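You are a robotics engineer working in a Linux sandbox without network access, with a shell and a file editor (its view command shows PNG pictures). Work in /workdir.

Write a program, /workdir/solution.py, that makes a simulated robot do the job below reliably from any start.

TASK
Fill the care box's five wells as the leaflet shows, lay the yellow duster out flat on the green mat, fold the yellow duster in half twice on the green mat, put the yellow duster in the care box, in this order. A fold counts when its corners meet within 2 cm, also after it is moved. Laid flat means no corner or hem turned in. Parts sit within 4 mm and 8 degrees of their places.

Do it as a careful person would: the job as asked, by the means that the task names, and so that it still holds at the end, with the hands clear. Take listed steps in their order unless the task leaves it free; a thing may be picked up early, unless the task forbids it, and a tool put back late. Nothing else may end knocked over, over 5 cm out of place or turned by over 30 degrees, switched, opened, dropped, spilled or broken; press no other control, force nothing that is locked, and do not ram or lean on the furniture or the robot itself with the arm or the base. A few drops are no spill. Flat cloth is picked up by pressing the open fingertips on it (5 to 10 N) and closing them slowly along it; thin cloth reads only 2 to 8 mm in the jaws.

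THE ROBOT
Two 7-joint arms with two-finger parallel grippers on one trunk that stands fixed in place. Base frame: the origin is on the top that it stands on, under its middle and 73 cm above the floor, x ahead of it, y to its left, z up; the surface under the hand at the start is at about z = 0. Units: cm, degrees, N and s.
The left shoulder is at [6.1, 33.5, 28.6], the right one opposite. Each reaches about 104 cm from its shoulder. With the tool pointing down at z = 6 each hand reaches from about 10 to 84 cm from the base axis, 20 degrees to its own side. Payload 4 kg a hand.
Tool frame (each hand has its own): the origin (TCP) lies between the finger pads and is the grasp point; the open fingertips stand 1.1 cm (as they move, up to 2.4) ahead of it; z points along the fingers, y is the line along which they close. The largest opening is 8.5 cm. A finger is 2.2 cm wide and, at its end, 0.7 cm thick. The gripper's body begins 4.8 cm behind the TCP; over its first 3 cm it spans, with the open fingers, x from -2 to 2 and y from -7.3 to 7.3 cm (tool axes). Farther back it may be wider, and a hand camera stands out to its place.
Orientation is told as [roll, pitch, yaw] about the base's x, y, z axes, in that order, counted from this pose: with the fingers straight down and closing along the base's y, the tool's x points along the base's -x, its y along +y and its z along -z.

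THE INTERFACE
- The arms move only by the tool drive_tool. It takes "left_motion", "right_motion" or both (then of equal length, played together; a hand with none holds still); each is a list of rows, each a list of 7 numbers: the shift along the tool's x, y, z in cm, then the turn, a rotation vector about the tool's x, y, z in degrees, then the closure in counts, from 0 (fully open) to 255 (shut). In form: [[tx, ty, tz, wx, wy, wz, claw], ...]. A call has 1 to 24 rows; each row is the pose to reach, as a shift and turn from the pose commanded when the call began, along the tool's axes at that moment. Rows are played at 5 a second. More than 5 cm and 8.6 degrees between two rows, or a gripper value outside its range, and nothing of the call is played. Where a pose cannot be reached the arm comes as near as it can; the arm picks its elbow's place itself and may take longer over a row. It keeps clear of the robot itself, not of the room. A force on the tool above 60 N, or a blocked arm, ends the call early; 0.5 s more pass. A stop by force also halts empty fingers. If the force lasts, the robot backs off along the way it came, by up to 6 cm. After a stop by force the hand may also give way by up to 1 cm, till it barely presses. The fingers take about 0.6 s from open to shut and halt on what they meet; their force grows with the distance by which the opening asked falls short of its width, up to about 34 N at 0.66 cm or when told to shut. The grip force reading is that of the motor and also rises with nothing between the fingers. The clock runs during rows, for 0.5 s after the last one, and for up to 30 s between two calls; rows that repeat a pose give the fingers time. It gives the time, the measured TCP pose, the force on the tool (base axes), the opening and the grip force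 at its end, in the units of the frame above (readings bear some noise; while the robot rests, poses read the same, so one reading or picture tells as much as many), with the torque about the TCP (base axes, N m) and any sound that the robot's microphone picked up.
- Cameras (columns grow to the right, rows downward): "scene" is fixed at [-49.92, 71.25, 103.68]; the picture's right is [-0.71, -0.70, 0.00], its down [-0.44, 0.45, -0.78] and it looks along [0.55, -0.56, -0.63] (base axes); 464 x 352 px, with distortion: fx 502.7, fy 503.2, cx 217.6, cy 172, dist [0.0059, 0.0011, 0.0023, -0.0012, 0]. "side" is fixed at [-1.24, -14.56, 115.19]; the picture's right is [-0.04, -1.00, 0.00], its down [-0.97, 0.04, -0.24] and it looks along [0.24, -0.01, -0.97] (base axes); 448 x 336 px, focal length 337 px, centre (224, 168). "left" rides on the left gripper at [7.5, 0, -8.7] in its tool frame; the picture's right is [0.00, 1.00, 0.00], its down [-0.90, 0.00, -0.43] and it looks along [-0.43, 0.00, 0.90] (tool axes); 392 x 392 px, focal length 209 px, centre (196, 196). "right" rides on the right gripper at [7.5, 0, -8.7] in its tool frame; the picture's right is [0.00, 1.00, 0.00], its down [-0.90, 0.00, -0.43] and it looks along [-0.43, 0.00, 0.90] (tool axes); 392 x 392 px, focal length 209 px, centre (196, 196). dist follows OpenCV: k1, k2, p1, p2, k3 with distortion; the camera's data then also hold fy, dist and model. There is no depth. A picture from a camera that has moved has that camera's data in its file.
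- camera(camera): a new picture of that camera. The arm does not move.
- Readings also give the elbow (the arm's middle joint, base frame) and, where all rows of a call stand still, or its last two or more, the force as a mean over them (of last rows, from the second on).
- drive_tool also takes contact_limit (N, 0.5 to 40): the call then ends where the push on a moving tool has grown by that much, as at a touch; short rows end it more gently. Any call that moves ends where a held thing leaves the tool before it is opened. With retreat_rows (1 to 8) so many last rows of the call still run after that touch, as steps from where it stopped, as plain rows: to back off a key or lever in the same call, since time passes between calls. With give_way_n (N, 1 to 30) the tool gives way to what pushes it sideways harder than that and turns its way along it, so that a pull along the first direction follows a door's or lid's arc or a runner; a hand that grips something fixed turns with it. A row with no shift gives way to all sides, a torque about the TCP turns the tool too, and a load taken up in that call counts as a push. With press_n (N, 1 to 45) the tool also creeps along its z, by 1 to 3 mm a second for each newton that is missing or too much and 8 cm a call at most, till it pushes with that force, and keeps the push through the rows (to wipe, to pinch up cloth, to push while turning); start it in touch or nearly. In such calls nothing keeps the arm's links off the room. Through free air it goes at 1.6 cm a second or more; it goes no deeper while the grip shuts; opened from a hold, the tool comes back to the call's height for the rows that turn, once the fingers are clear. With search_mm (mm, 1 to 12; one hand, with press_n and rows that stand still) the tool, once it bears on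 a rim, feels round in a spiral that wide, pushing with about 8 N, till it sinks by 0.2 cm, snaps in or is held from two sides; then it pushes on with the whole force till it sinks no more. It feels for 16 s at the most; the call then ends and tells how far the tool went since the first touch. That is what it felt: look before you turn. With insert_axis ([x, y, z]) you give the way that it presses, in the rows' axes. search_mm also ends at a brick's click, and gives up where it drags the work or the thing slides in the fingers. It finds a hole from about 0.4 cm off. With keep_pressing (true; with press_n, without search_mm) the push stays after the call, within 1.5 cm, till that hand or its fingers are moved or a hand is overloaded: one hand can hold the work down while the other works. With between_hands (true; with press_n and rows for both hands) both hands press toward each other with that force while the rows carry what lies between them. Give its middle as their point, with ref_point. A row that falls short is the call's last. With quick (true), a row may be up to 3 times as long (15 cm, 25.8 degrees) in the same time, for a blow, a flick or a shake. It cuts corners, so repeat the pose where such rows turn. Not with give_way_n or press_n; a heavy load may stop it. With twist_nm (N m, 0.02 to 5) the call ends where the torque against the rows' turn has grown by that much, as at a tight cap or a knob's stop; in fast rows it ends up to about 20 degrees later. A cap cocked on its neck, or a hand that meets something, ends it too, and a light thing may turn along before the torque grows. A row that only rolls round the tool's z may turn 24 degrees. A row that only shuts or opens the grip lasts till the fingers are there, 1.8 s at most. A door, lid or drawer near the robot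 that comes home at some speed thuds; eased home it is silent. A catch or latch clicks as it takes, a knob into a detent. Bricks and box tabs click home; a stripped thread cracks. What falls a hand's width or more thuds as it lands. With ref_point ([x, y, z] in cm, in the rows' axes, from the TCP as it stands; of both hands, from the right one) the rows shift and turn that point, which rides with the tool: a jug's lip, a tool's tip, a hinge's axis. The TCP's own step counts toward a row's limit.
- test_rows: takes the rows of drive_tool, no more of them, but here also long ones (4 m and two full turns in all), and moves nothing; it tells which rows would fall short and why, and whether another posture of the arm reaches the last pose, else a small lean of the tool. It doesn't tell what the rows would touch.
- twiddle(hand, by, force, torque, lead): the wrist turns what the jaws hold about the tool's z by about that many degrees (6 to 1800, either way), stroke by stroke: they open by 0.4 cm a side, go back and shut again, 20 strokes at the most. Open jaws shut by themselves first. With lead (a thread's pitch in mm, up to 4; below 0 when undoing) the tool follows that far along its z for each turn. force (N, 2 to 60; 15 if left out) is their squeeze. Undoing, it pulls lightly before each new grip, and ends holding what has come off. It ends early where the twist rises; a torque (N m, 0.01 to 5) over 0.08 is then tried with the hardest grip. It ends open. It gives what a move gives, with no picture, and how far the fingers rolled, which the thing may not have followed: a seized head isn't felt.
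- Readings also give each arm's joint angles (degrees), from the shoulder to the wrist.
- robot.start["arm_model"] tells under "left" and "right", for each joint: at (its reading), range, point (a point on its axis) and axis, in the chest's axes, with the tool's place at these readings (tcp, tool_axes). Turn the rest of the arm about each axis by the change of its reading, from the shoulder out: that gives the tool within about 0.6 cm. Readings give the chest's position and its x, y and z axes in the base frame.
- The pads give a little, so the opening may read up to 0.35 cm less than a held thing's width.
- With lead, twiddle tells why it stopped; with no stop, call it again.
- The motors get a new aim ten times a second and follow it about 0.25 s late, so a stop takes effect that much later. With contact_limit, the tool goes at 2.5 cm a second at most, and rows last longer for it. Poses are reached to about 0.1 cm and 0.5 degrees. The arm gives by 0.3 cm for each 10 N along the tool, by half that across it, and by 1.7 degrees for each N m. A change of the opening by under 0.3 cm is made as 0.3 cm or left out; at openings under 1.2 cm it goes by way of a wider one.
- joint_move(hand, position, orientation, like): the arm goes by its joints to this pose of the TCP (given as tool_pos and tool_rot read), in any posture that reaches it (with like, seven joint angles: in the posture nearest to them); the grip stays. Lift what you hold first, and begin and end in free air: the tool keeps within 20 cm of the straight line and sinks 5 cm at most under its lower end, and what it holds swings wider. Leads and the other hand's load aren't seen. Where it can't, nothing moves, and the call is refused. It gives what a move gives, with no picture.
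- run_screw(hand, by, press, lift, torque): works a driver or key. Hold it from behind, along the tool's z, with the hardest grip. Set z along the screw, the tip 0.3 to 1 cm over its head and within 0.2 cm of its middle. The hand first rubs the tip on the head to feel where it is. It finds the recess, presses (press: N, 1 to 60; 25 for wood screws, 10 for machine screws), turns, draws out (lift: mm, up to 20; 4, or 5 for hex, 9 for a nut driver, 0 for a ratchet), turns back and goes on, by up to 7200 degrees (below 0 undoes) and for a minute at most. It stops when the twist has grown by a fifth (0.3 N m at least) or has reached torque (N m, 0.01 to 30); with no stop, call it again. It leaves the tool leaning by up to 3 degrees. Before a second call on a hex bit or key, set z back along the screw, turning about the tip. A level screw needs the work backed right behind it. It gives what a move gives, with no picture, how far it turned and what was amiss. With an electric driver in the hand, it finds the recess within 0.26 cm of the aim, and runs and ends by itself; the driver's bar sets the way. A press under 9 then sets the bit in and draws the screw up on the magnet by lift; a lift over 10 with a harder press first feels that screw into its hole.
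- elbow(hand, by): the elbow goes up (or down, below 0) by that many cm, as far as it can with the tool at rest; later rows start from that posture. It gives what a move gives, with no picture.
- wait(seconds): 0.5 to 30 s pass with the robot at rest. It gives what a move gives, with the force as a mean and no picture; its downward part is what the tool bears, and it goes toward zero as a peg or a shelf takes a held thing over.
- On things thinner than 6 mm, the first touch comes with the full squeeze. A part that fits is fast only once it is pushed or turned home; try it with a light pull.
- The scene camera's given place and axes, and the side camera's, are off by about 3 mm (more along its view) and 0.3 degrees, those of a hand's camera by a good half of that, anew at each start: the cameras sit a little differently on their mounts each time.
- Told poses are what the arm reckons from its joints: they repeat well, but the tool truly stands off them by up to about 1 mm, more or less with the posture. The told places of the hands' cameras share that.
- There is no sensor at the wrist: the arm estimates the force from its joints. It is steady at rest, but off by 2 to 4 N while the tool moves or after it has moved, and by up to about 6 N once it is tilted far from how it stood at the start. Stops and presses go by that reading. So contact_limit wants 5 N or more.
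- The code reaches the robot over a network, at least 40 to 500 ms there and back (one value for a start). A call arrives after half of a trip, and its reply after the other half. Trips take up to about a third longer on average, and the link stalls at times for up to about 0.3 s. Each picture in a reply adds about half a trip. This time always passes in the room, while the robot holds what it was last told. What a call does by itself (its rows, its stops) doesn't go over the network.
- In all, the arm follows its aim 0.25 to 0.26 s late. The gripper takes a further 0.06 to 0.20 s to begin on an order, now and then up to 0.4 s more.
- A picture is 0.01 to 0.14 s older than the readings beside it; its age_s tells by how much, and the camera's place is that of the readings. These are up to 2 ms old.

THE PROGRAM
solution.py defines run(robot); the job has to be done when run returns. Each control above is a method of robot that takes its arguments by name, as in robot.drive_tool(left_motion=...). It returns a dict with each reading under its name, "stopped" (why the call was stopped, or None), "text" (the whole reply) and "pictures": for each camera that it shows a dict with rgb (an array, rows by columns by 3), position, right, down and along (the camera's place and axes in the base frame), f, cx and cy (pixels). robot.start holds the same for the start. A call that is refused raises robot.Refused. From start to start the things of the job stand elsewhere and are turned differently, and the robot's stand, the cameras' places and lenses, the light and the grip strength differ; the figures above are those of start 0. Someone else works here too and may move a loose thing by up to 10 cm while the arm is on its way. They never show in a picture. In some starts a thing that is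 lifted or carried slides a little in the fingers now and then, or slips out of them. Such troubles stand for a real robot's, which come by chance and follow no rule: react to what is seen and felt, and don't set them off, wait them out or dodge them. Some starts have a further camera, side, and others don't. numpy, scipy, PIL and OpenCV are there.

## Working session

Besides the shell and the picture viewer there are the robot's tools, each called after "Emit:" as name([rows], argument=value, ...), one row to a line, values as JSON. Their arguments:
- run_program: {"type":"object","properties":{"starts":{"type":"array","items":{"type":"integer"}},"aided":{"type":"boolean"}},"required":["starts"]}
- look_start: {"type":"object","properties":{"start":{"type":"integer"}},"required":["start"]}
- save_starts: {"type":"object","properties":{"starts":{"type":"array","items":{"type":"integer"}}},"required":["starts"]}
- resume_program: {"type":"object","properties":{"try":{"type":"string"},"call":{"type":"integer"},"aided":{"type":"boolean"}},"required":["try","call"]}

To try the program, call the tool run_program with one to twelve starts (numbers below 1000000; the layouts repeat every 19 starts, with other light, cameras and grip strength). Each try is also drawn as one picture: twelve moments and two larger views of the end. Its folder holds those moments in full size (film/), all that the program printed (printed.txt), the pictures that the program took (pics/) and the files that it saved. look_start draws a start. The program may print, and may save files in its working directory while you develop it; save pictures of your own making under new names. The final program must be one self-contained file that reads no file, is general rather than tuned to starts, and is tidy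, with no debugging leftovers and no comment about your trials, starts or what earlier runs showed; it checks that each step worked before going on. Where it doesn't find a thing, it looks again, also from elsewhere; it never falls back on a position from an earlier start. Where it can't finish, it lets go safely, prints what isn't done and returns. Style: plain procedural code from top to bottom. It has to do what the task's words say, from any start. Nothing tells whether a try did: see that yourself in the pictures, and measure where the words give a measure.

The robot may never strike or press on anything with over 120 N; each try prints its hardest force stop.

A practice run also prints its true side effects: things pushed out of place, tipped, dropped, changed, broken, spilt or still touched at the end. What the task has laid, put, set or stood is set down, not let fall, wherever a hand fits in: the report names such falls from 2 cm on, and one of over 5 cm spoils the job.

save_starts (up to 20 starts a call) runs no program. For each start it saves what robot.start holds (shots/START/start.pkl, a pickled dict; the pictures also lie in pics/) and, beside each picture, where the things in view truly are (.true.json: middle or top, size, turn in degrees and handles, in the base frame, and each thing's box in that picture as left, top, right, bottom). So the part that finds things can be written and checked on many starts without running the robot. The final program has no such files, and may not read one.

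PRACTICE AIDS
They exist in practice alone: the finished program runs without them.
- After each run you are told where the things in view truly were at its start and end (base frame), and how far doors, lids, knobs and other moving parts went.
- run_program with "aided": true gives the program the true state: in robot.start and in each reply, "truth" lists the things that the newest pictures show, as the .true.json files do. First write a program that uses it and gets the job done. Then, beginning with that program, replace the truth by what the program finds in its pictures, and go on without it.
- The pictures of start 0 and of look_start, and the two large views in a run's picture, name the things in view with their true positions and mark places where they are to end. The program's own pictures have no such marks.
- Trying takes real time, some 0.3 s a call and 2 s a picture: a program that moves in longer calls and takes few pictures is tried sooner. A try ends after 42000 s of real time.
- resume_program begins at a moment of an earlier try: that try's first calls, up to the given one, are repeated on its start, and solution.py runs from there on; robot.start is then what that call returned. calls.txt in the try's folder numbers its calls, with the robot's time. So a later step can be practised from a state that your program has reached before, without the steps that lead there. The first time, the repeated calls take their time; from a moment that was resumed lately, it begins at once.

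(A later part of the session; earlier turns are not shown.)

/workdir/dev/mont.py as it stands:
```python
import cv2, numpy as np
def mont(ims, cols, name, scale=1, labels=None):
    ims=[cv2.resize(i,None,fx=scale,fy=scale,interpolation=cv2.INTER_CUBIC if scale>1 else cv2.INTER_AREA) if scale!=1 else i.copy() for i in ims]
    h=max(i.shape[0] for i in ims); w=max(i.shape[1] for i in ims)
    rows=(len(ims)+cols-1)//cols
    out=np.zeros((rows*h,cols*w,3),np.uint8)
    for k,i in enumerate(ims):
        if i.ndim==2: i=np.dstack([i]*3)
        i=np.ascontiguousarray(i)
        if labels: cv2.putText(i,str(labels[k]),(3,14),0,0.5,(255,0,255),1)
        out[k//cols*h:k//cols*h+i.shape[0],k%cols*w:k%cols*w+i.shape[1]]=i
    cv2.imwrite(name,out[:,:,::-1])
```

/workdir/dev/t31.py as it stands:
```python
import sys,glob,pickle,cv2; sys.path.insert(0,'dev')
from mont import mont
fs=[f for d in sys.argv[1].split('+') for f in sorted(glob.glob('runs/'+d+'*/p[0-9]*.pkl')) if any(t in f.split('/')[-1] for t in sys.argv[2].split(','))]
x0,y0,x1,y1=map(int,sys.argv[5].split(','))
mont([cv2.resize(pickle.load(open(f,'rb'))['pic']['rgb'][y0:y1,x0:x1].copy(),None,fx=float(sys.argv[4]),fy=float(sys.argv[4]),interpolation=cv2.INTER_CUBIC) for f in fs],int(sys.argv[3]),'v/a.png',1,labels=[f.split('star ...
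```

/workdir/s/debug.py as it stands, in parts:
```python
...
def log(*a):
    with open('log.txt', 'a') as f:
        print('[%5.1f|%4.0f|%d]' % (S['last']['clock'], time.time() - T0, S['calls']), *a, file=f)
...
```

Emit:
run_program(starts=[57,58,59,60,61,62,63,64,65,66,67,68], aided=true)

```text
start 57: the program ran to its end; ended at 496 s after 273 calls; force stops 0; side effects: none; picture: runs/045_start57/film.png
truly, at the start (base frame, cm): oak oil bottle middle [14.6, -15.5, 5.3], turned 42.0 degrees; beeswax jar middle [5.4, -23.9, 2.4], turned 27.0 degrees; green touch-up pot middle [17.6, -32.7, 2.8], turned -34.0 degrees; blue touch-up pot middle [14.8, -26.2, 2.8], turned -96.0 degrees; cork block middle [22.6, -16.7, 3.5], turned 106.0 degrees; yellow duster middle [39.3, 41.0, 1.8], its own corners [[46.7, 43.2, 0.1], [38.9, 39.1, 1.3], [25.6, 41.4, 0.1], [42.0, 50.7, 0.1]], 30% lying open; green mat top [39.5, 8.5, 0.2], turned -90.0 degrees; care box top [44.1, -28.5, 0.8], turned -90.0 degrees; care leaflet middle [65.4, -34.0, 13.3], turned -90.0 degrees; care box middle [41.0, -28.5, 1.8], turned -90.0 degrees
truly, at the end (base frame, cm): oak oil bottle middle [30.9, -19.3, 6.1], turned 42.0 degrees; beeswax jar middle [30.9, -24.5, 3.2], turned -49.0 degrees; green touch-up pot middle [30.9, -29.6, 3.6], turned -109.0 degrees; blue touch-up pot middle [30.8, -34.2, 3.6], turned -51.0 degrees; cork block middle [31.0, -38.3, 4.3], turned -90.0 degrees; yellow duster middle [44.7, -28.0, 1.2], its own corners [[38.5, -19.6, 1.0], [38.3, -20.0, 0.9], [37.9, -19.7, 1.3], [37.9, -19.4, 1.1]], 26% lying open; green mat top [39.5, 8.5, 0.2], turned -90.0 degrees; care box top [44.1, -28.5, 0.8], turned -90.0 degrees; care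 box middle [41.0, -28.5, 1.8], turned -90.0 degrees; care leaflet middle [65.4, -34.0, 13.3], turned -90.0 degrees

start 58: the program ran to its end; ended at 476 s after 233 calls; force stops 0; side effects: none; picture: runs/045_start58/film.png
truly, at the start (base frame, cm): oak oil bottle middle [6.6, -23.9, 5.3], turned -45.0 degrees; beeswax jar middle [13.6, -23.2, 2.4], turned -16.0 degrees; green touch-up pot middle [10.3, -12.3, 2.8], turned -127.0 degrees; blue touch-up pot middle [21.2, -28.5, 2.8], turned -79.0 degrees; cork block middle [22.1, -17.3, 3.5], turned -139.0 degrees; yellow duster middle [32.5, 42.0, 1.8], its own corners [[41.5, 45.8, 0.1], [32.3, 39.0, 0.1], [19.2, 40.4, 0.1], [35.4, 51.7, 0.1]], 33% lying open; green mat top [39.5, 13.5, 0.2], turned -90.0 degrees; care box top [44.1, -23.5, 0.8], turned -90.0 degrees; care box middle [41.0, -23.5, 1.8], turned -90.0 degrees; care leaflet middle [65.4, -29.0, 13.3], turned -90.0 degrees
truly, at the end (base frame, cm): oak oil bottle middle [30.8, -14.4, 6.1], turned -43.0 degrees; beeswax jar middle [30.9, -19.4, 3.2], turned 0.0 degrees; green touch-up pot middle [30.8, -24.7, 3.6], turned 94.0 degrees; blue touch-up pot middle [30.9, -29.2, 3.6], turned -120.0 degrees; cork block middle [31.0, -33.3, 4.3], turned -90.0 degrees; yellow duster middle [44.0, -23.6, 1.2], its own corners [[36.2, -16.8, 1.0], [36.6, -16.5, 2.3], [36.2, -15.8, 1.1], [36.7, -16.0, 1.0]], 26% lying open; green mat top [39.5, 13.5, 0.2], turned -90.0 degrees; care box top [44.1, -23.5, 0.8], turned -90.0 degrees; care box middle [41.0, -23.5, 1.8], turned -90.0 degrees; care leaflet middle [65.4, -29.0, 13.3], turned -90.0 degrees

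start 59: the program ran to its end; ended at 971 s after 500 calls; force stops 0; side effects: none; picture: runs/045_start59/film.png
truly, at the start (base frame, cm): oak oil bottle middle [4.2, -15.2, 5.3], turned 3.0 degrees; beeswax jar middle [20.5, -6.7, 2.4], turned -96.0 degrees; green touch-up pot middle [11.3, 6.7, 2.8], turned -121.0 degrees; blue touch-up pot middle [10.2, -4.6, 2.8], turned 34.0 degrees; cork block middle [19.7, -15.2, 3.5], turned -5.0 degrees; yellow duster middle [36.1, 59.7, 1.5], its own corners [[44.3, 60.2, 0.1], [35.4, 55.1, 0.1], [23.4, 60.8, 0.1], [39.6, 67.0, -4.5]], 32% lying open; green mat top [39.5, 23.5, 0.2], turned -90.0 degrees; care box top [44.1, -13.5, 0.8], turned -90.0 degrees; care box middle [41.0, -13.5, 1.8], turned -90.0 degrees; care leaflet middle [65.4, -19.0, 13.3], turned -90.0 degrees
truly, at the end (base frame, cm): oak oil bottle middle [30.8, -4.4, 6.1], turned 33.0 degrees; beeswax jar middle [30.9, -9.4, 3.2], turned -142.0 degrees; green touch-up pot middle [30.9, -14.8, 3.6], turned -165.0 degrees; blue touch-up pot middle [30.9, -19.2, 3.6], turned -52.0 degrees; cork block middle [30.9, -23.2, 4.3], turned 90.0 degrees; yellow duster middle [43.3, 18.3, 0.7], its own corners [[34.3, 25.1, 0.4], [34.4, 24.0, 1.2], [35.0, 24.1, 0.3], [36.8, 25.5, 0.3]], 27% lying open; green mat top [39.5, 23.5, 0.2], turned -90.0 degrees; care box top [44.1, -13.5, 0.8], turned -90.0 degrees; care box middle [41.0, -13.5, 1.8], turned -90.0 degrees
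Not done: lay the duster out flat, fold it twice, put it in the box (time).

start 60: the program ran to its end; ended at 961 s after 502 calls; force stops 0; side effects: none; picture: runs/045_start60/film.png
truly, at the start (base frame, cm): oak oil bottle middle [14.6, -27.8, 5.3], turned -8.0 degrees; beeswax jar middle [27.3, -42.5, 2.4], turned 67.0 degrees; green touch-up pot middle [13.8, 6.9, 2.8], turned -33.0 degrees; blue touch-up pot middle [17.2, -8.5, 2.8], turned 113.0 degrees; cork block middle [16.9, -20.5, 3.5], turned -62.0 degrees; yellow duster middle [32.2, 60.8, 1.7], its own corners [[40.7, 66.2, 0.1], [33.2, 57.6, 0.2], [18.7, 56.3, 0.1], [33.5, 67.2, -4.9]], 30% lying open; green mat top [39.5, 23.5, 0.2], turned -90.0 degrees; care box top [44.1, -13.5, 0.8], turned -90.0 degrees; care leaflet middle [65.4, -19.0, 13.3], turned -90.0 degrees; care box middle [41.0, -13.5, 1.8], turned -90.0 degrees
truly, at the end (base frame, cm): oak oil bottle middle [30.9, -4.3, 6.1], turned -114.0 degrees; beeswax jar middle [30.9, -9.5, 3.2], turned 143.0 degrees; green touch-up pot middle [30.9, -14.7, 3.6], turned -3.0 degrees; blue touch-up pot middle [30.9, -19.1, 3.6], turned 112.0 degrees; cork block middle [31.0, -23.2, 4.3], turned -90.0 degrees; yellow duster middle [43.2, 26.1, 1.4], its own corners [[39.5, 8.9, 0.6], [49.3, 30.0, 0.3], [43.7, 40.8, 0.3], [39.2, 32.9, 1.6]], 28% lying open; green mat top [39.5, 23.5, 0.2], turned -90.0 degrees; care box top [44.1, -13.5, 0.8], turned -90.0 degrees; care box middle [41.0, -13.5, 1.8], turned -90.0 degrees
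Not done: lay the duster out flat, fold it twice, put it in the box (time).

start 61: the program ran to its end; ended at 879 s after 472 calls; force stops 0; side effects: none; picture: runs/045_start61/film.png
truly, at the start (base frame, cm): oak oil bottle middle [8.3, -6.4, 5.3], turned -131.0 degrees; beeswax jar middle [24.4, -23.1, 2.4], turned 80.0 degrees; green touch-up pot middle [20.0, 1.1, 2.8], turned -134.0 degrees; blue touch-up pot middle [14.3, -14.5, 2.8], turned -64.0 degrees; cork block middle [8.1, 13.3, 3.5], turned -71.0 degrees; yellow duster middle [31.9, 61.7, 1.8], its own corners [[38.9, 64.1, 0.1], [30.9, 62.0, 0.1], [19.3, 60.1, 0.1], [34.8, 71.3, 0.1]], 30% lying open; green mat top [39.5, 33.5, 0.2], turned -90.0 degrees; care box top [44.1, -3.5, 0.8], turned -90.0 degrees; care box middle [41.0, -3.5, 1.8], turned -90.0 degrees; care leaflet middle [65.4, -9.0, 13.3], turned -90.0 degrees
truly, at the end (base frame, cm): oak oil bottle middle [30.9, 5.6, 6.1], turned -161.0 degrees; beeswax jar middle [31.0, 0.5, 3.2], turned 95.0 degrees; green touch-up pot middle [30.8, -4.6, 3.6], turned -134.0 degrees; blue touch-up pot middle [30.9, -9.2, 3.6], turned 176.0 degrees; cork block middle [31.0, -13.4, 4.3], turned 90.0 degrees; yellow duster middle [44.2, -3.3, 1.2], its own corners [[37.9, 4.5, 1.0], [37.4, 4.4, 0.9], [37.0, 4.8, 1.7], [37.1, 4.9, 1.3]], 26% lying open; green mat top [39.5, 33.5, 0.2], turned -90.0 degrees; care box top [44.1, -3.5, 0.8], turned -90.0 degrees; care box middle [41.0, -3.5, 1.8], turned -90.0 degrees; care leaflet middle [65.4, -9.0, 13.3], turned -90.0 degrees

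start 62: the program ran to its end; ended at 993 s after 462 calls; force stops 0; side effects: none; picture: runs/045_start62/film.png
truly, at the start (base frame, cm): oak oil bottle middle [23.9, -24.1, 5.3], turned 55.0 degrees; beeswax jar middle [20.0, 6.2, 2.4], turned -49.0 degrees; green touch-up pot middle [22.3, -9.0, 2.8], turned 164.0 degrees; blue touch-up pot middle [11.6, -13.8, 2.8], turned 58.0 degrees; cork block middle [15.7, -24.3, 3.5], turned -144.0 degrees; yellow duster middle [37.6, 67.8, 1.8], its own corners [[46.4, 68.7, 0.1], [36.5, 67.8, 0.3], [23.8, 70.0, 0.1], [43.3, 73.4, 0.1]], 29% lying open; green mat top [39.5, 33.5, 0.2], turned -90.0 degrees; care box top [44.1, -3.5, 0.8], turned -90.0 degrees; care box middle [41.0, -3.5, 1.8], turned -90.0 degrees; care leaflet middle [65.4, -9.0, 13.3], turned -90.0 degrees
truly, at the end (base frame, cm): oak oil bottle middle [30.9, 5.7, 6.1], turned 100.0 degrees; beeswax jar middle [31.0, 0.4, 3.2], turned -4.0 degrees; green touch-up pot middle [30.9, -4.8, 3.6], turned 179.0 degrees; blue touch-up pot middle [30.9, -9.1, 3.6], turned -70.0 degrees; cork block middle [31.0, -13.3, 4.3], turned -90.0 degrees; yellow duster middle [42.1, 30.7, 0.6], its own corners [[56.6, 47.2, 0.3], [27.4, 44.1, 1.6], [28.1, 14.0, 0.3], [55.1, 18.0, 0.3]], 91% lying open; green mat top [39.5, 33.5, 0.2], turned -90.0 degrees; care box top [44.1, -3.5, 0.8], turned -90.0 degrees; care box middle [41.0, -3.5, 1.8], turned -90.0 degrees; care leaflet middle [65.4, -9.0, 13.3], turned -90.0 degrees
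Not done: lay the duster out flat, fold it twice, put it in the box (time).

start 63: the program ran to its end; ended at 604 s after 318 calls; force stops 0; side effects: none; picture: runs/045_start63/film.png
truly, at the start (base frame, cm): oak oil bottle middle [22.8, -27.4, 5.3], turned -136.0 degrees; beeswax jar middle [5.6, -11.6, 2.4], turned 79.0 degrees; green touch-up pot middle [1.1, -20.2, 2.8], turned 138.0 degrees; blue touch-up pot middle [39.3, -42.7, 2.8], turned 47.0 degrees; cork block middle [9.5, 2.5, 3.5], turned -35.0 degrees; yellow duster middle [27.6, 51.5, 1.4], its own corners [[35.0, 56.0, 0.1], [27.0, 50.6, 0.4], [15.2, 47.2, 0.1], [29.1, 56.9, -5.9]], 30% lying open; green mat top [39.5, 13.5, 0.2], turned -90.0 degrees; care box top [44.1, -23.5, 0.8], turned -90.0 degrees; care box middle [41.0, -23.5, 1.8], turned -90.0 degrees; care leaflet middle [65.4, -29.0, 13.3], turned -90.0 degrees
truly, at the end (base frame, cm): oak oil bottle middle [30.9, -14.3, 6.1], turned -74.0 degrees; beeswax jar middle [31.1, -19.4, 3.2], turned 32.0 degrees; green touch-up pot middle [30.8, -24.7, 3.6], turned 29.0 degrees; blue touch-up pot middle [30.8, -29.2, 3.6], turned 121.0 degrees; cork block middle [30.9, -33.4, 4.3], turned -90.0 degrees; yellow duster middle [43.7, -22.8, 1.2], its own corners [[36.4, -14.6, 1.5], [37.6, -14.8, 1.1], [36.3, -15.5, 0.9], [37.4, -15.4, 2.9]], 26% lying open; green mat top [39.5, 13.5, 0.2], turned -90.0 degrees; care box top [44.1, -23.5, 0.8], turned -90.0 degrees; care box middle [41.0, -23.5, 1.8], turned -90.0 degrees; care leaflet middle [65.4, -29.0, 13.3], turned -90.0 degrees

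start 64: the program ran to its end; ended at 1224 s after 530 calls; force stops 0; side effects: none; picture: runs/045_start64/film.png
truly, at the start (base frame, cm): oak oil bottle middle [13.2, -15.5, 5.3], turned -144.0 degrees; beeswax jar middle [20.5, -39.7, 2.4], turned -94.0 degrees; green touch-up pot middle [22.1, -25.7, 2.8], turned -173.0 degrees; blue touch-up pot middle [19.7, -11.7, 2.8], turned 8.0 degrees; cork block middle [36.1, -39.4, 3.5], turned -93.0 degrees; yellow duster middle [33.1, 50.7, 1.7], its own corners [[40.7, 51.5, 0.1], [32.2, 49.3, 1.0], [19.3, 51.5, 0.1], [38.0, 54.9, 1.2]], 27% lying open; green mat top [39.5, 13.5, 0.2], turned -90.0 degrees; care box top [44.1, -23.5, 0.8], turned -90.0 degrees; care leaflet middle [65.4, -29.0, 13.3], turned -90.0 degrees; care box middle [41.0, -23.5, 1.8], turned -90.0 degrees
truly, at the end (base frame, cm): oak oil bottle middle [30.8, -14.4, 6.1], turned -130.0 degrees; beeswax jar middle [31.1, -19.4, 3.2], turned -34.0 degrees; green touch-up pot middle [30.9, -24.7, 3.6], turned -139.0 degrees; blue touch-up pot middle [30.8, -29.3, 3.6], turned 8.0 degrees; cork block middle [31.0, -33.4, 4.3], turned -90.0 degrees; yellow duster middle [43.9, -23.3, 1.2], its own corners [[37.4, -15.6, 1.1], [36.9, -16.1, 0.9], [36.6, -15.5, 1.6], [36.7, -15.2, 1.3]], 26% lying open; green mat top [39.5, 13.5, 0.2], turned -90.0 degrees; care box top [44.1, -23.5, 0.8], turned -90.0 degrees; care box middle [41.0, -23.5, 1.8], turned -90.0 degrees; care leaflet middle [65.4, -29.0, 13.3], turned -90.0 degrees

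start 65: the program ran to its end; ended at 953 s after 504 calls; force stops 0; side effects: none; picture: runs/045_start65/film.png
truly, at the start (base frame, cm): oak oil bottle middle [6.7, -11.4, 5.3], turned -142.0 degrees; beeswax jar middle [21.1, -8.2, 2.4], turned 174.0 degrees; green touch-up pot middle [37.5, -34.0, 2.8], turned 168.0 degrees; blue touch-up pot middle [7.4, -18.3, 2.8], turned 38.0 degrees; cork block middle [9.6, 4.0, 3.5], turned -55.0 degrees; yellow duster middle [31.6, 59.4, 1.8], its own corners [[38.8, 63.4, 0.1], [32.6, 56.1, 0.1], [20.1, 58.3, 0.1], [35.5, 66.8, -3.7]], 30% lying open; green mat top [39.5, 23.5, 0.2], turned -90.0 degrees; care box top [44.1, -13.5, 0.8], turned -90.0 degrees; care box middle [41.0, -13.5, 1.8], turned -90.0 degrees; care leaflet middle [65.4, -19.0, 13.3], turned -90.0 degrees
truly, at the end (base frame, cm): oak oil bottle middle [30.9, -4.3, 6.1], turned -112.0 degrees; beeswax jar middle [31.0, -9.4, 3.2], turned 129.0 degrees; green touch-up pot middle [30.8, -14.8, 3.6], turned -132.0 degrees; blue touch-up pot middle [30.9, -19.1, 3.6], turned -81.0 degrees; cork block middle [30.9, -23.3, 4.3], turned -90.0 degrees; yellow duster middle [45.0, 21.9, 0.7], its own corners [[49.6, 11.6, 0.5], [37.1, 3.4, 0.3], [27.9, 32.3, 0.3], [54.1, 38.0, 0.3]], 81% lying open; green mat top [39.5, 23.5, 0.2], turned -90.0 degrees; care box top [44.1, -13.5, 0.8], turned -90.0 degrees; care box middle [41.0, -13.5, 1.8], turned -90.0 degrees; care leaflet middle [65.4, -19.0, 13.3], turned -90.0 degrees
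Not done: lay the duster out flat, fold it twice, put it in the box (time).

start 66: the program ran to its end; ended at 765 s after 328 calls; force stops 0; side effects: none; picture: runs/045_start66/film.png
truly, at the start (base frame, cm): oak oil bottle middle [6.3, -22.3, 5.3], turned -80.0 degrees; beeswax jar middle [11.0, -4.2, 2.4], turned -41.0 degrees; green touch-up pot middle [10.7, 20.4, 2.8], turned -115.0 degrees; blue touch-up pot middle [14.9, -25.3, 2.8], turned 20.0 degrees; cork block middle [10.5, 5.3, 3.5], turned -165.0 degrees; yellow duster middle [27.5, 65.2, 1.4], its own corners [[35.3, 69.5, 0.1], [26.4, 64.6, 0.1], [16.3, 64.1, 0.1], [29.7, 72.5, -4.5]], 32% lying open; green mat top [34.5, 28.5, 0.2], turned -90.0 degrees; care box top [39.1, -8.5, 0.8], turned -90.0 degrees; care box middle [36.0, -8.5, 1.8], turned -90.0 degrees; care leaflet middle [60.4, -14.0, 13.3], turned -90.0 degrees
truly, at the end (base frame, cm): oak oil bottle middle [25.9, 0.6, 6.1], turned 146.0 degrees; beeswax jar middle [26.0, -4.5, 3.2], turned -10.0 degrees; green touch-up pot middle [26.0, -9.8, 3.6], turned 79.0 degrees; blue touch-up pot middle [25.8, -14.1, 3.6], turned -132.0 degrees; cork block middle [25.9, -18.4, 4.3], turned 89.0 degrees; yellow duster middle [39.3, -8.3, 1.2], its own corners [[32.2, -0.3, 1.4], [32.5, -0.8, 0.9], [32.7, -0.2, 1.0], [32.0, -0.1, 1.2]], 26% lying open; green mat top [34.5, 28.5, 0.2], turned -90.0 degrees; care box top [39.1, -8.5, 0.8], turned -90.0 degrees; care box middle [36.0, -8.5, 1.8], turned -90.0 degrees; care leaflet middle [60.4, -14.0, 13.3], turned -90.0 degrees

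start 67: the program ran to its end; ended at 570 s after 300 calls; force stops 0; side effects: none; picture: runs/045_start67/film.png
truly, at the start (base frame, cm): oak oil bottle middle [21.7, -25.6, 5.3], turned 153.0 degrees; beeswax jar middle [1.4, 11.4, 2.4], turned 41.0 degrees; green touch-up pot middle [10.1, 10.2, 2.8], turned 60.0 degrees; blue touch-up pot middle [6.2, -9.4, 2.8], turned -155.0 degrees; cork block middle [17.7, 5.9, 3.5], turned 155.0 degrees; yellow duster middle [37.9, 67.2, 1.8], its own corners [[43.8, 71.5, 0.1], [37.8, 66.5, 0.3], [25.7, 63.7, 0.1], [36.2, 77.9, -0.3]], 31% lying open; green mat top [39.5, 33.5, 0.2], turned -90.0 degrees; care box top [44.1, -3.5, 0.8], turned -90.0 degrees; care box middle [41.0, -3.5, 1.8], turned -90.0 degrees; care leaflet middle [65.4, -9.0, 13.3], turned -90.0 degrees
truly, at the end (base frame, cm): oak oil bottle middle [30.8, 5.6, 6.1], turned -161.0 degrees; beeswax jar middle [31.0, 0.6, 3.2], turned -41.0 degrees; green touch-up pot middle [30.9, -4.7, 3.6], turned 74.0 degrees; blue touch-up pot middle [30.9, -9.2, 3.6], turned -154.0 degrees; cork block middle [31.0, -13.4, 4.3], turned 91.0 degrees; yellow duster middle [44.3, -3.1, 1.2], its own corners [[37.4, 4.6, 1.0], [37.1, 4.5, 1.4], [37.3, 5.3, 1.1], [38.2, 5.3, 0.9]], 27% lying open; green mat top [39.5, 33.5, 0.2], turned -90.0 degrees; care box top [44.1, -3.5, 0.8], turned -90.0 degrees; care box middle [41.0, -3.5, 1.8], turned -90.0 degrees; care leaflet middle [65.4, -9.0, 13.3], turned -90.0 degrees

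start 68: the program ran to its end; ended at 983 s after 511 calls; force stops 0; side effects: none; picture: runs/045_start68/film.png
truly, at the start (base frame, cm): oak oil bottle middle [16.0, -5.3, 5.3], turned 88.0 degrees; beeswax jar middle [9.0, -7.3, 2.4], turned 81.0 degrees; green touch-up pot middle [15.5, -23.0, 2.8], turned 50.0 degrees; blue touch-up pot middle [4.2, 10.0, 2.8], turned -114.0 degrees; cork block middle [7.8, -17.2, 3.5], turned 1.0 degrees; yellow duster middle [21.0, 59.2, 1.7], its own corners [[29.1, 60.4, 0.1], [20.1, 58.9, 0.1], [8.2, 60.8, 0.1], [24.6, 69.7, 0.1]], 31% lying open; green mat top [34.5, 28.5, 0.2], turned -90.0 degrees; care box top [39.1, -8.5, 0.8], turned -90.0 degrees; care box middle [36.0, -8.5, 1.8], turned -90.0 degrees; care leaflet middle [60.4, -14.0, 13.3], turned -90.0 degrees
truly, at the end (base frame, cm): oak oil bottle middle [25.9, 0.7, 6.1], turned 72.0 degrees; beeswax jar middle [26.0, -4.6, 3.2], turned 97.0 degrees; green touch-up pot middle [25.8, -9.7, 3.6], turned -85.0 degrees; blue touch-up pot middle [25.8, -14.3, 3.6], turned -158.0 degrees; cork block middle [25.9, -18.2, 4.3], turned 90.0 degrees; yellow duster middle [39.3, -8.2, 1.2], its own corners [[32.3, -0.1, 1.5], [32.3, -0.8, 0.9], [32.7, -0.2, 0.9], [32.7, 0.1, 1.0]], 26% lying open; green mat top [34.5, 28.5, 0.2], turned -90.0 degrees; care box top [39.1, -8.5, 0.8], turned -90.0 degrees; care box middle [36.0, -8.5, 1.8], turned -90.0 degrees; care leaflet middle [60.4, -14.0, 13.3], turned -90.0 degrees
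```

```bash
cd /workdir; for d in runs/045_start*; do echo "== $d"; grep -h "RESULT\|FAILED\|DONE\|UNROLL\|SLIDE\|heap duster" $d/log.txt | cut -c1-100; done
```

```text
== runs/045_start57
[229.0| 642|148] heap duster [[46.7, 43.2, 0.1], [38.9, 39.1, 1.3], [25.6, 41.4, 0.1], [42.0, 50.7, 
[370.4|1962|213] SLIDE
[390.6|2082|223] RESULT flat
[419.5|2342|236] RESULT fold1 [0.4, 0.6, 31.5, 31.6, 31.9, 32.0]
[479.2|2929|261] RESULT fold2 [0.4, 0.8, 0.8, 4.7, 5.0, 5.2]
[496.1|3143|273] RESULT stow [0.4, 0.5, 0.6, 0.6, 0.7, 0.7]
[496.1|3143|273] DONE
== runs/045_start58
[217.2| 567|122] heap duster [[41.5, 45.8, 0.1], [32.3, 39.0, 0.1], [19.2, 40.4, 0.1], [35.4, 51.7, 
[364.7|1778|185] RESULT flat
[396.3|2106|198] RESULT fold1 [0.2, 1.3, 31.0, 31.1, 31.9, 32.0]
[458.3|2817|221] RESULT fold2 [0.8, 0.8, 1.0, 1.4, 1.7, 1.9]
[475.9|3074|233] RESULT stow [0.5, 0.9, 1.0, 1.4, 1.4, 1.4]
[475.9|3074|233] DONE
== runs/045_start59
[231.5| 623|151] heap duster [[44.3, 60.2, 0.1], [35.4, 55.1, 0.1], [23.4, 60.8, 0.1], [39.6, 67.0, 
[375.4|1989|212] RESULT flat
[406.4|2300|225] RESULT fold1 [0.6, 0.7, 30.8, 30.8, 31.5, 31.5]
[469.4|3039|256] RESULT fold2 [0.9, 0.9, 1.3, 1.6, 2.3, 2.3]
[870.5|6838|429] RESULT flat
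[901.1|7100|442] RESULT fold1 [0.9, 1.0, 30.9, 31.6, 31.7, 32.4]
[956.5|7453|473] RESULT fold2 [1.1, 1.2, 1.4, 2.3, 2.5, 3.0]
[968.2|7558|498] FAILED time
== runs/045_start60
[223.3| 576|144] heap duster [[40.7, 66.2, 0.1], [33.2, 57.6, 0.2], [18.7, 56.3, 0.1], [33.5, 67.2, 
[480.5|3242|255] RESULT flat
[509.1|3500|268] RESULT fold1 [0.6, 0.8, 31.3, 31.7, 31.8, 32.2]
[570.7|4189|299] RESULT fold2 [0.8, 1.2, 1.4, 1.6, 1.6, 2.7]
[841.0|6715|436] RESULT flat
[868.3|6944|449] RESULT fold1 [0.4, 0.5, 31.3, 31.4, 31.7, 31.8]
[932.0|7436|486] RESULT fold2 [0.4, 0.4, 24.4, 24.6, 24.7, 24.9]
[959.5|7638|500] FAILED time
== runs/045_start61
[282.7| 711|176] heap duster [[38.9, 64.1, 0.1], [30.9, 62.0, 0.1], [19.3, 60.1, 0.1], [34.8, 71.3, 
[384.9|1498|223] UNROLL 2
[438.5|1826|248] RESULT flat
[467.0|2084|261] RESULT fold1 [0.9, 1.2, 30.6, 31.2, 31.3, 31.9]
[522.3|2705|286] RESULT fold2 [1.6, 1.8, 2.5, 3.0, 3.2, 4.6]
[786.8|5032|424] RESULT flat
[817.9|5294|437] RESULT fold1 [0.5, 0.6, 31.2, 31.4, 31.6, 31.8]
[863.1|5764|460] RESULT fold2 [0.6, 1.5, 2.0, 3.0, 4.0, 4.3]
[879.3|5938|472] RESULT stow [0.4, 0.5, 0.7, 0.9, 1.0, 1.2]
[879.3|5938|472] DONE
== runs/045_start62
[283.4| 737|170] heap duster [[46.4, 68.7, 0.1], [36.5, 67.8, 0.3], [23.8, 70.0, 0.1], [43.3, 73.4, 
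[500.8|3153|258] RESULT flat
[534.7|3446|271] RESULT fold1 [0.6, 1.1, 31.1, 31.5, 31.6, 32.0]
[580.4|3859|293] RESULT fold2 [0.4, 0.6, 22.5, 22.7, 23.1, 23.3]
[990.4|7599|460] FAILED time
== runs/045_start63
[294.6| 793|189] heap duster [[35.0, 56.0, 0.1], [27.0, 50.6, 0.4], [15.2, 47.2, 0.1], [29.1, 56.9, 
[490.6|2782|270] RESULT flat
[524.2|3170|283] RESULT fold1 [1.1, 2.0, 30.3, 31.1, 31.5, 32.2]
[585.2|3890|306] RESULT fold2 [1.5, 2.3, 2.4, 2.4, 2.6, 2.8]
[603.6|4134|318] RESULT stow [1.1, 1.3, 1.5, 1.9, 1.9, 2.3]
[603.6|4134|318] DONE
== runs/045_start64
[275.9| 735|158] heap duster [[40.7, 51.5, 0.1], [32.2, 49.3, 1.0], [19.3, 51.5, 0.1], [38.0, 54.9, 
[489.1|3054|241] RESULT flat
[524.1|3417|254] RESULT fold1 [1.6, 4.5, 29.5, 30.8, 31.3, 32.6]
[638.5|4399|298] RESULT flat
[673.4|4662|311] RESULT fold1 [1.3, 5.9, 30.3, 31.1, 31.4, 32.3]
[787.4|5530|355] RESULT flat
[816.5|5763|368] RESULT fold1 [0.7, 0.8, 31.2, 31.4, 31.4, 31.6]
[871.9|6094|392] RESULT fold2 [0.4, 0.6, 27.2, 27.2, 27.6, 27.6]
[1112.6|7943|482] RESULT flat
[1148.3|8217|495] RESULT fold1 [0.5, 0.7, 31.4, 31.4, 31.6, 31.6]
[1201.4|8702|518] RESULT fold2 [0.7, 1.2, 1.3, 1.4, 1.5, 1.8]
[1223.6|8903|530] RESULT stow [0.4, 0.7, 0.8, 0.9, 1.0, 1.0]
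[1223.6|8903|530] DONE
== runs/045_start65
[229.0| 576|134] heap duster [[38.8, 63.4, 0.1], [32.6, 56.1, 0.1], [20.1, 58.3, 0.1], [35.5, 66.8, 
[457.1|3065|233] RESULT flat
[487.8|3397|246] RESULT fold1 [0.7, 0.8, 31.5, 31.6, 31.8, 31.9]
[548.8|4097|282] RESULT fold2 [0.5, 0.9, 1.0, 1.3, 1.6, 1.7]
[567.1|4270|294] RESULT stow [0.5, 1.2, 1.2, 1.3, 1.4, 1.5]
[774.0|6264|399] RESULT flat
[804.9|6503|412] RESULT fold1 [0.7, 0.9, 31.0, 31.1, 31.6, 31.7]
[870.3|7128|445] RESULT fold2 [2.1, 2.2, 9.6, 10.0, 10.0, 10.9]
[951.3|7674|502] FAILED time
== runs/045_start66
[285.4| 713|141] heap duster [[35.3, 69.5, 0.1], [26.4, 64.6, 0.1], [16.3, 64.1, 0.1], [29.7, 72.5, 
[657.0|4426|280] RESULT flat
[687.5|4624|293] RESULT fold1 [0.3, 0.5, 31.5, 31.5, 31.9, 31.9]
[742.9|5076|316] RESULT fold2 [0.3, 1.0, 1.1, 1.4, 1.6, 1.7]
[763.8|5313|328] RESULT stow [0.3, 0.6, 0.6, 0.7, 0.8, 0.9]
[763.8|5313|328] DONE
== runs/045_start67
[320.8| 858|191] heap duster [[43.8, 71.5, 0.1], [37.8, 66.5, 0.3], [25.7, 63.7, 0.1], [36.2, 77.9, 
[463.4|2232|252] RESULT flat
[496.0|2538|265] RESULT fold1 [0.5, 1.0, 31.1, 31.4, 31.9, 32.2]
[553.1|3348|288] RESULT fold2 [0.8, 1.0, 1.3, 1.4, 1.4, 2.1]
[570.1|3555|300] RESULT stow [0.5, 0.7, 0.9, 0.9, 1.1, 1.4]
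[570.1|3555|300] DONE
== runs/045_start68
[265.4| 697|164] heap duster [[29.1, 60.4, 0.1], [20.1, 58.9, 0.1], [8.2, 60.8, 0.1], [24.6, 69.7, 0
[400.6|1957|222] UNROLL 3
[423.2|2076|237] RESULT flat
[455.3|2402|250] RESULT fold1 [0.9, 1.0, 30.8, 31.2, 31.5, 31.9]
[529.0|3262|285] RESULT fold2 [1.0, 4.5, 4.9, 5.9, 10.1, 10.2]
[644.0|4325|357] SLIDE
[662.6|4443|367] RESULT flat
[693.3|4691|380] RESULT fold1 [0.8, 3.9, 29.6, 29.8, 30.7, 30.9]
[851.9|5927|449] SLIDE
[871.7|6008|459] RESULT flat
[901.5|6250|472] RESULT fold1 [0.9, 3.3, 29.7, 29.7, 31.2, 31.3]
[966.7|6915|499] RESULT fold2 [0.6, 0.9, 1.0, 1.5, 2.0, 2.1]
[982.7|7102|511] RESULT stow [0.3, 0.7, 0.7, 0.7, 0.9, 1.0]
[982.7|7102|511] DONE
```

```bash
cd /workdir && cat > dev/t35.py <<'E'
import sys,glob,re
for d in sorted(glob.glob(sys.argv[1])):
    L=open(d+'/log.txt').read().split('\n'); on=False
    for l in L:
        if 'RESULT fold1' in l: on=True; print('==',d[-7:],l.split('RESULT')[1][:22]); continue
        if on and ('LAY' in l or 'RESULT fold2' in l or 'op duster' in l):
            on=False
            if 'RESULT' in l: print('   ',l.split('] ',1)[1])
        if on and any(k in l for k in sys.argv[2].split(',')): print('   ',l.split('] ',1)[1][:int(sys.argv[3])])
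E
python3 dev/t35.py 'runs/045_*' pinched,ARCH,GAPS,SHORT,area 110
```

```text
== start57  fold1 [0.4, 0.6, 31.5
    pinched [0.51] [0.51] gap 4.4 F 6
    ARCH [38.93  5.99  0.  ] 26.300000000000374 1.3
    GAPS [0.51, 0.51]
    GAPS [0.51, 0.43]
    area 261 sides, cuts [16.4 16.2 16.3 15.8] [0.5 0.6 0.3 0.2]
    RESULT fold2 [0.4, 0.8, 0.8, 4.7, 5.0, 5.2]
== start58  fold1 [0.2, 1.3, 31.0
    pinched [0.6] [0.35] gap 4.4 F 6
    ARCH [38.92 10.63  0.  ] 26.600000000000378 4.5
    GAPS [0.35, 0.65]
    GAPS [0.35, 0.53]
    area 261 sides, cuts [16.1 15.9 16.6 15.9] [0.4 0.2 0.4 0. ]
    RESULT fold2 [0.8, 0.8, 1.0, 1.4, 1.7, 1.9]
== start59  fold1 [0.6, 0.7, 30.8
    pinched [0.52] [0.52] gap 4.4 F 6
    ARCH [39.72 21.45  0.  ] 26.10000000000037 4.5
    GAPS [0.52, 0.48]
    GAPS [0.52, 0.44]
    area 259 sides, cuts [16.2 16.4 16.4 15.6] [1.2 0.2 0.7 0.1]
    RESULT fold2 [0.9, 0.9, 1.3, 1.6, 2.3, 2.3]
== start59  fold1 [0.9, 1.0, 30.9
    pinched [0.4] [0.4] gap 4.4 F 6
    ARCH [39.33 21.08  0.  ] 26.00000000000037 1.8
    GAPS [0.4, 0.48]
    GAPS [0.4, 0.44]
    area 257 sides, cuts [16.1 16.2 16.5 15.3] [1.3 0.4 0.2 0.1]
    RESULT fold2 [1.1, 1.2, 1.4, 2.3, 2.5, 3.0]
== start60  fold1 [0.6, 0.8, 31.3
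    pinched [0.56] [0.48] gap 4.4 F 6
    ARCH [38.93 20.44  0.  ] 26.200000000000372 5.0
    GAPS [0.48, 0.41]
    GAPS [0.48, 0.41]
    area 247 sides, cuts [16.  15.  16.1 15.8] [0.5 0.6 0.4 0.1]
    RESULT fold2 [0.8, 1.2, 1.4, 1.6, 1.6, 2.7]
== start60  fold1 [0.4, 0.5, 31.3
    pinched [0.15] [0.15] gap 4.4 F 6
    pinched [0.28] [0.28] gap 4.7 F 8
    pinched [0.32] [0.32] gap 5.0 F 8
    pinched [0.32] [0.32] gap 5.3 F 8
    ARCH [41.14 23.53  0.  ] 17.400000000000247 3.5
    GAPS [0.32, 0.15]
    area 290 sides, cuts [23.9 17.7 16.4 16.5] [1.6 1.  0.1 5.3]
    RESULT fold2 [0.4, 0.4, 24.4, 24.6, 24.7, 24.9]
== start61  fold1 [0.9, 1.2, 30.6
    pinched [0.48] [0.44] gap 4.4 F 6
    ARCH [39.72 30.64  0.  ] 27.200000000000387 2.2
    ARCH [40.52 30.66  0.  ] 25.800000000000367 2.7
    GAPS [0.44, 0.51]
    GAPS [0.44, 0.41]
    area 264 sides, cuts [16.5 18.3 16.2 14.9] [2.2 1.2 0.2 0.3]
    RESULT fold2 [1.6, 1.8, 2.5, 3.0, 3.2, 4.6]
== start61  fold1 [0.5, 0.6, 31.2
    pinched [0.54] [0.37] gap 4.4 F 6
    ARCH [39.01 30.3   0.  ] 25.800000000000367 5.0
    GAPS [0.37, 0.51]
    GAPS [0.37, 0.48]
    area 255 sides, cuts [16.1 16.  16.  15.5] [0.3 0.2 0.1 0.1]
    RESULT fold2 [0.6, 1.5, 2.0, 3.0, 4.0, 4.3]
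== start62  fold1 [0.6, 1.1, 31.1
    pinched [0.56] [0.49] gap 4.4 F 6
    ARCH [39.03 30.79  0.  ] 27.100000000000385 4.3
    ARCH [39.83 30.7   0.  ] 25.500000000000362 5.5
    GAPS [0.49, 0.24]
    area 382 sides, cuts [25.7 15.4 23.3 16. ] [0.6 0.2 0.2 1.1]
    RESULT fold2 [0.4, 0.6, 22.5, 22.7, 23.1, 23.3]
== start63  fold1 [1.1, 2.0, 30.3
    pinched [0.68] [0.51] gap 4.4 F 6
    ARCH [38.68 10.62  0.  ] 26.400000000000375 3.3000000000000003
    GAPS [0.51, 0.47]
    GAPS [0.51, 0.44]
    area 258 sides, cuts [16.3 15.7 16.5 15.8] [0.3 1.  0.2 0.3]
    RESULT fold2 [1.5, 2.3, 2.4, 2.4, 2.6, 2.8]
== start64  fold1 [1.6, 4.5, 29.5
== start64  fold1 [1.3, 5.9, 30.3
== start64  fold1 [0.7, 0.8, 31.2
    pinched [0.33] [0.33] gap 4.4 F 6
    ARCH [38.95 10.36  0.  ] 29.60000000000042 0.7000000000000001
    ARCH [39.95 10.32  0.  ] 28.700000000000408 0.8
    ARCH [40.95 10.37  0.  ] 28.400000000000404 0.9
    area 413 sides, cuts [25.8 15.6 27.3 15.7] [0.1 0.7 0.8 0.1]
    RESULT fold2 [0.4, 0.6, 27.2, 27.2, 27.6, 27.6]
== start64  fold1 [0.5, 0.7, 31.4
    pinched [0.4] [0.4] gap 4.4 F 6
    ARCH [38.75 10.35  0.  ] 26.500000000000377 4.2
    GAPS [0.4, 0.45]
    GAPS [0.4, 0.45]
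    area 269 sides, cuts [16.7 16.4 16.8 15.8] [0.4 0.8 0.3 0.3]
    RESULT fold2 [0.7, 1.2, 1.3, 1.4, 1.5, 1.8]
== start65  fold1 [0.7, 0.8, 31.5
    pinched [0.56] [0.53] gap 4.4 F 6
    ARCH [39.64 21.13  0.  ] 27.40000000000039 4.800000000000001
    ARCH [40.44 21.25  0.  ] 26.00000000000037 3.7
    GAPS [0.53, 0.81]
    GAPS [0.53, 0.47]
    GAPS [0.53, 0.43]
    area 265 sides, cuts [16.4 16.4 16.7 15.7] [0.6 0.5 0.3 0.2]
    RESULT fold2 [0.5, 0.9, 1.0, 1.3, 1.6, 1.7]
== start65  fold1 [0.7, 0.9, 31.0
    pinched [0.59] [0.4] gap 4.4 F 6
    ARCH [39.91 20.51  0.  ] 28.1000000000004 2.5
    ARCH [40.61 20.52  0.  ] 26.500000000000377 2.7
    GAPS [0.4, 0.37]
    GAPS [0.4, 0.37]
    area 275 sides, cuts [18.1 21.6 15.  14.9] [2.1 3.  0.1 1.2]
    RESULT fold2 [2.1, 2.2, 9.6, 10.0, 10.0, 10.9]
== start66  fold1 [0.3, 0.5, 31.5
    pinched [0.53] [0.53] gap 4.4 F 6
    ARCH [36.86 27.8   0.  ] 26.500000000000377 3.7
    GAPS [0.53, 0.49]
    GAPS [0.53, 0.45]
    area 250 sides, cuts [16.  15.6 15.9 15.6] [0.4 0.4 0.2 0.1]
    RESULT fold2 [0.3, 1.0, 1.1, 1.4, 1.6, 1.7]
== start67  fold1 [0.5, 1.0, 31.1
    pinched [0.36] [0.36] gap 4.4 F 6
    ARCH [38.68 30.67  0.  ] 25.700000000000365 5.4
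    GAPS [0.36, 0.6]
    GAPS [0.36, 0.47]
    area 254 sides, cuts [15.9 15.8 16.5 15.7] [0.3 0.3 0.4 0. ]
    RESULT fold2 [0.8, 1.0, 1.3, 1.4, 1.4, 2.1]
== start68  fold1 [0.9, 1.0, 30.8
    pinched [0.31] [0.31] gap 4.4 F 6
    pinched [0.47] [0.47] gap 4.7 F 8
    ARCH [38.61 26.9   0.  ] 26.600000000000378 2.4000000000000004
    GAPS [0.47, 0.47]
    GAPS [0.47, 0.47]
    area 260 sides, cuts [18.9 14.8 17.7 15.8] [2.  2.5 0.8 1. ]
    RESULT fold2 [1.0, 4.5, 4.9, 5.9, 10.1, 10.2]
== start68  fold1 [0.8, 3.9, 29.6
== start68  fold1 [0.9, 3.3, 29.7
    pinched [0.31] [0.31] gap 4.4 F 6
    pinched [0.47] [0.47] gap 4.7 F 8
    ARCH [37.97 26.91  0.  ] 24.500000000000348 4.3
    GAPS [0.47, 0.39]
    GAPS [0.47, 0.39]
    area 250 sides, cuts [15.7 15.7 16.5 15.3] [0.4 0.6 0.3 0. ]
    RESULT fold2 [0.6, 0.9, 1.0, 1.5, 2.0, 2.1]
```

```bash
cd /workdir && python3 dev/t31.py '045_' fold2 6 1.25 96,76,296,276
```

```text
(no output)
```

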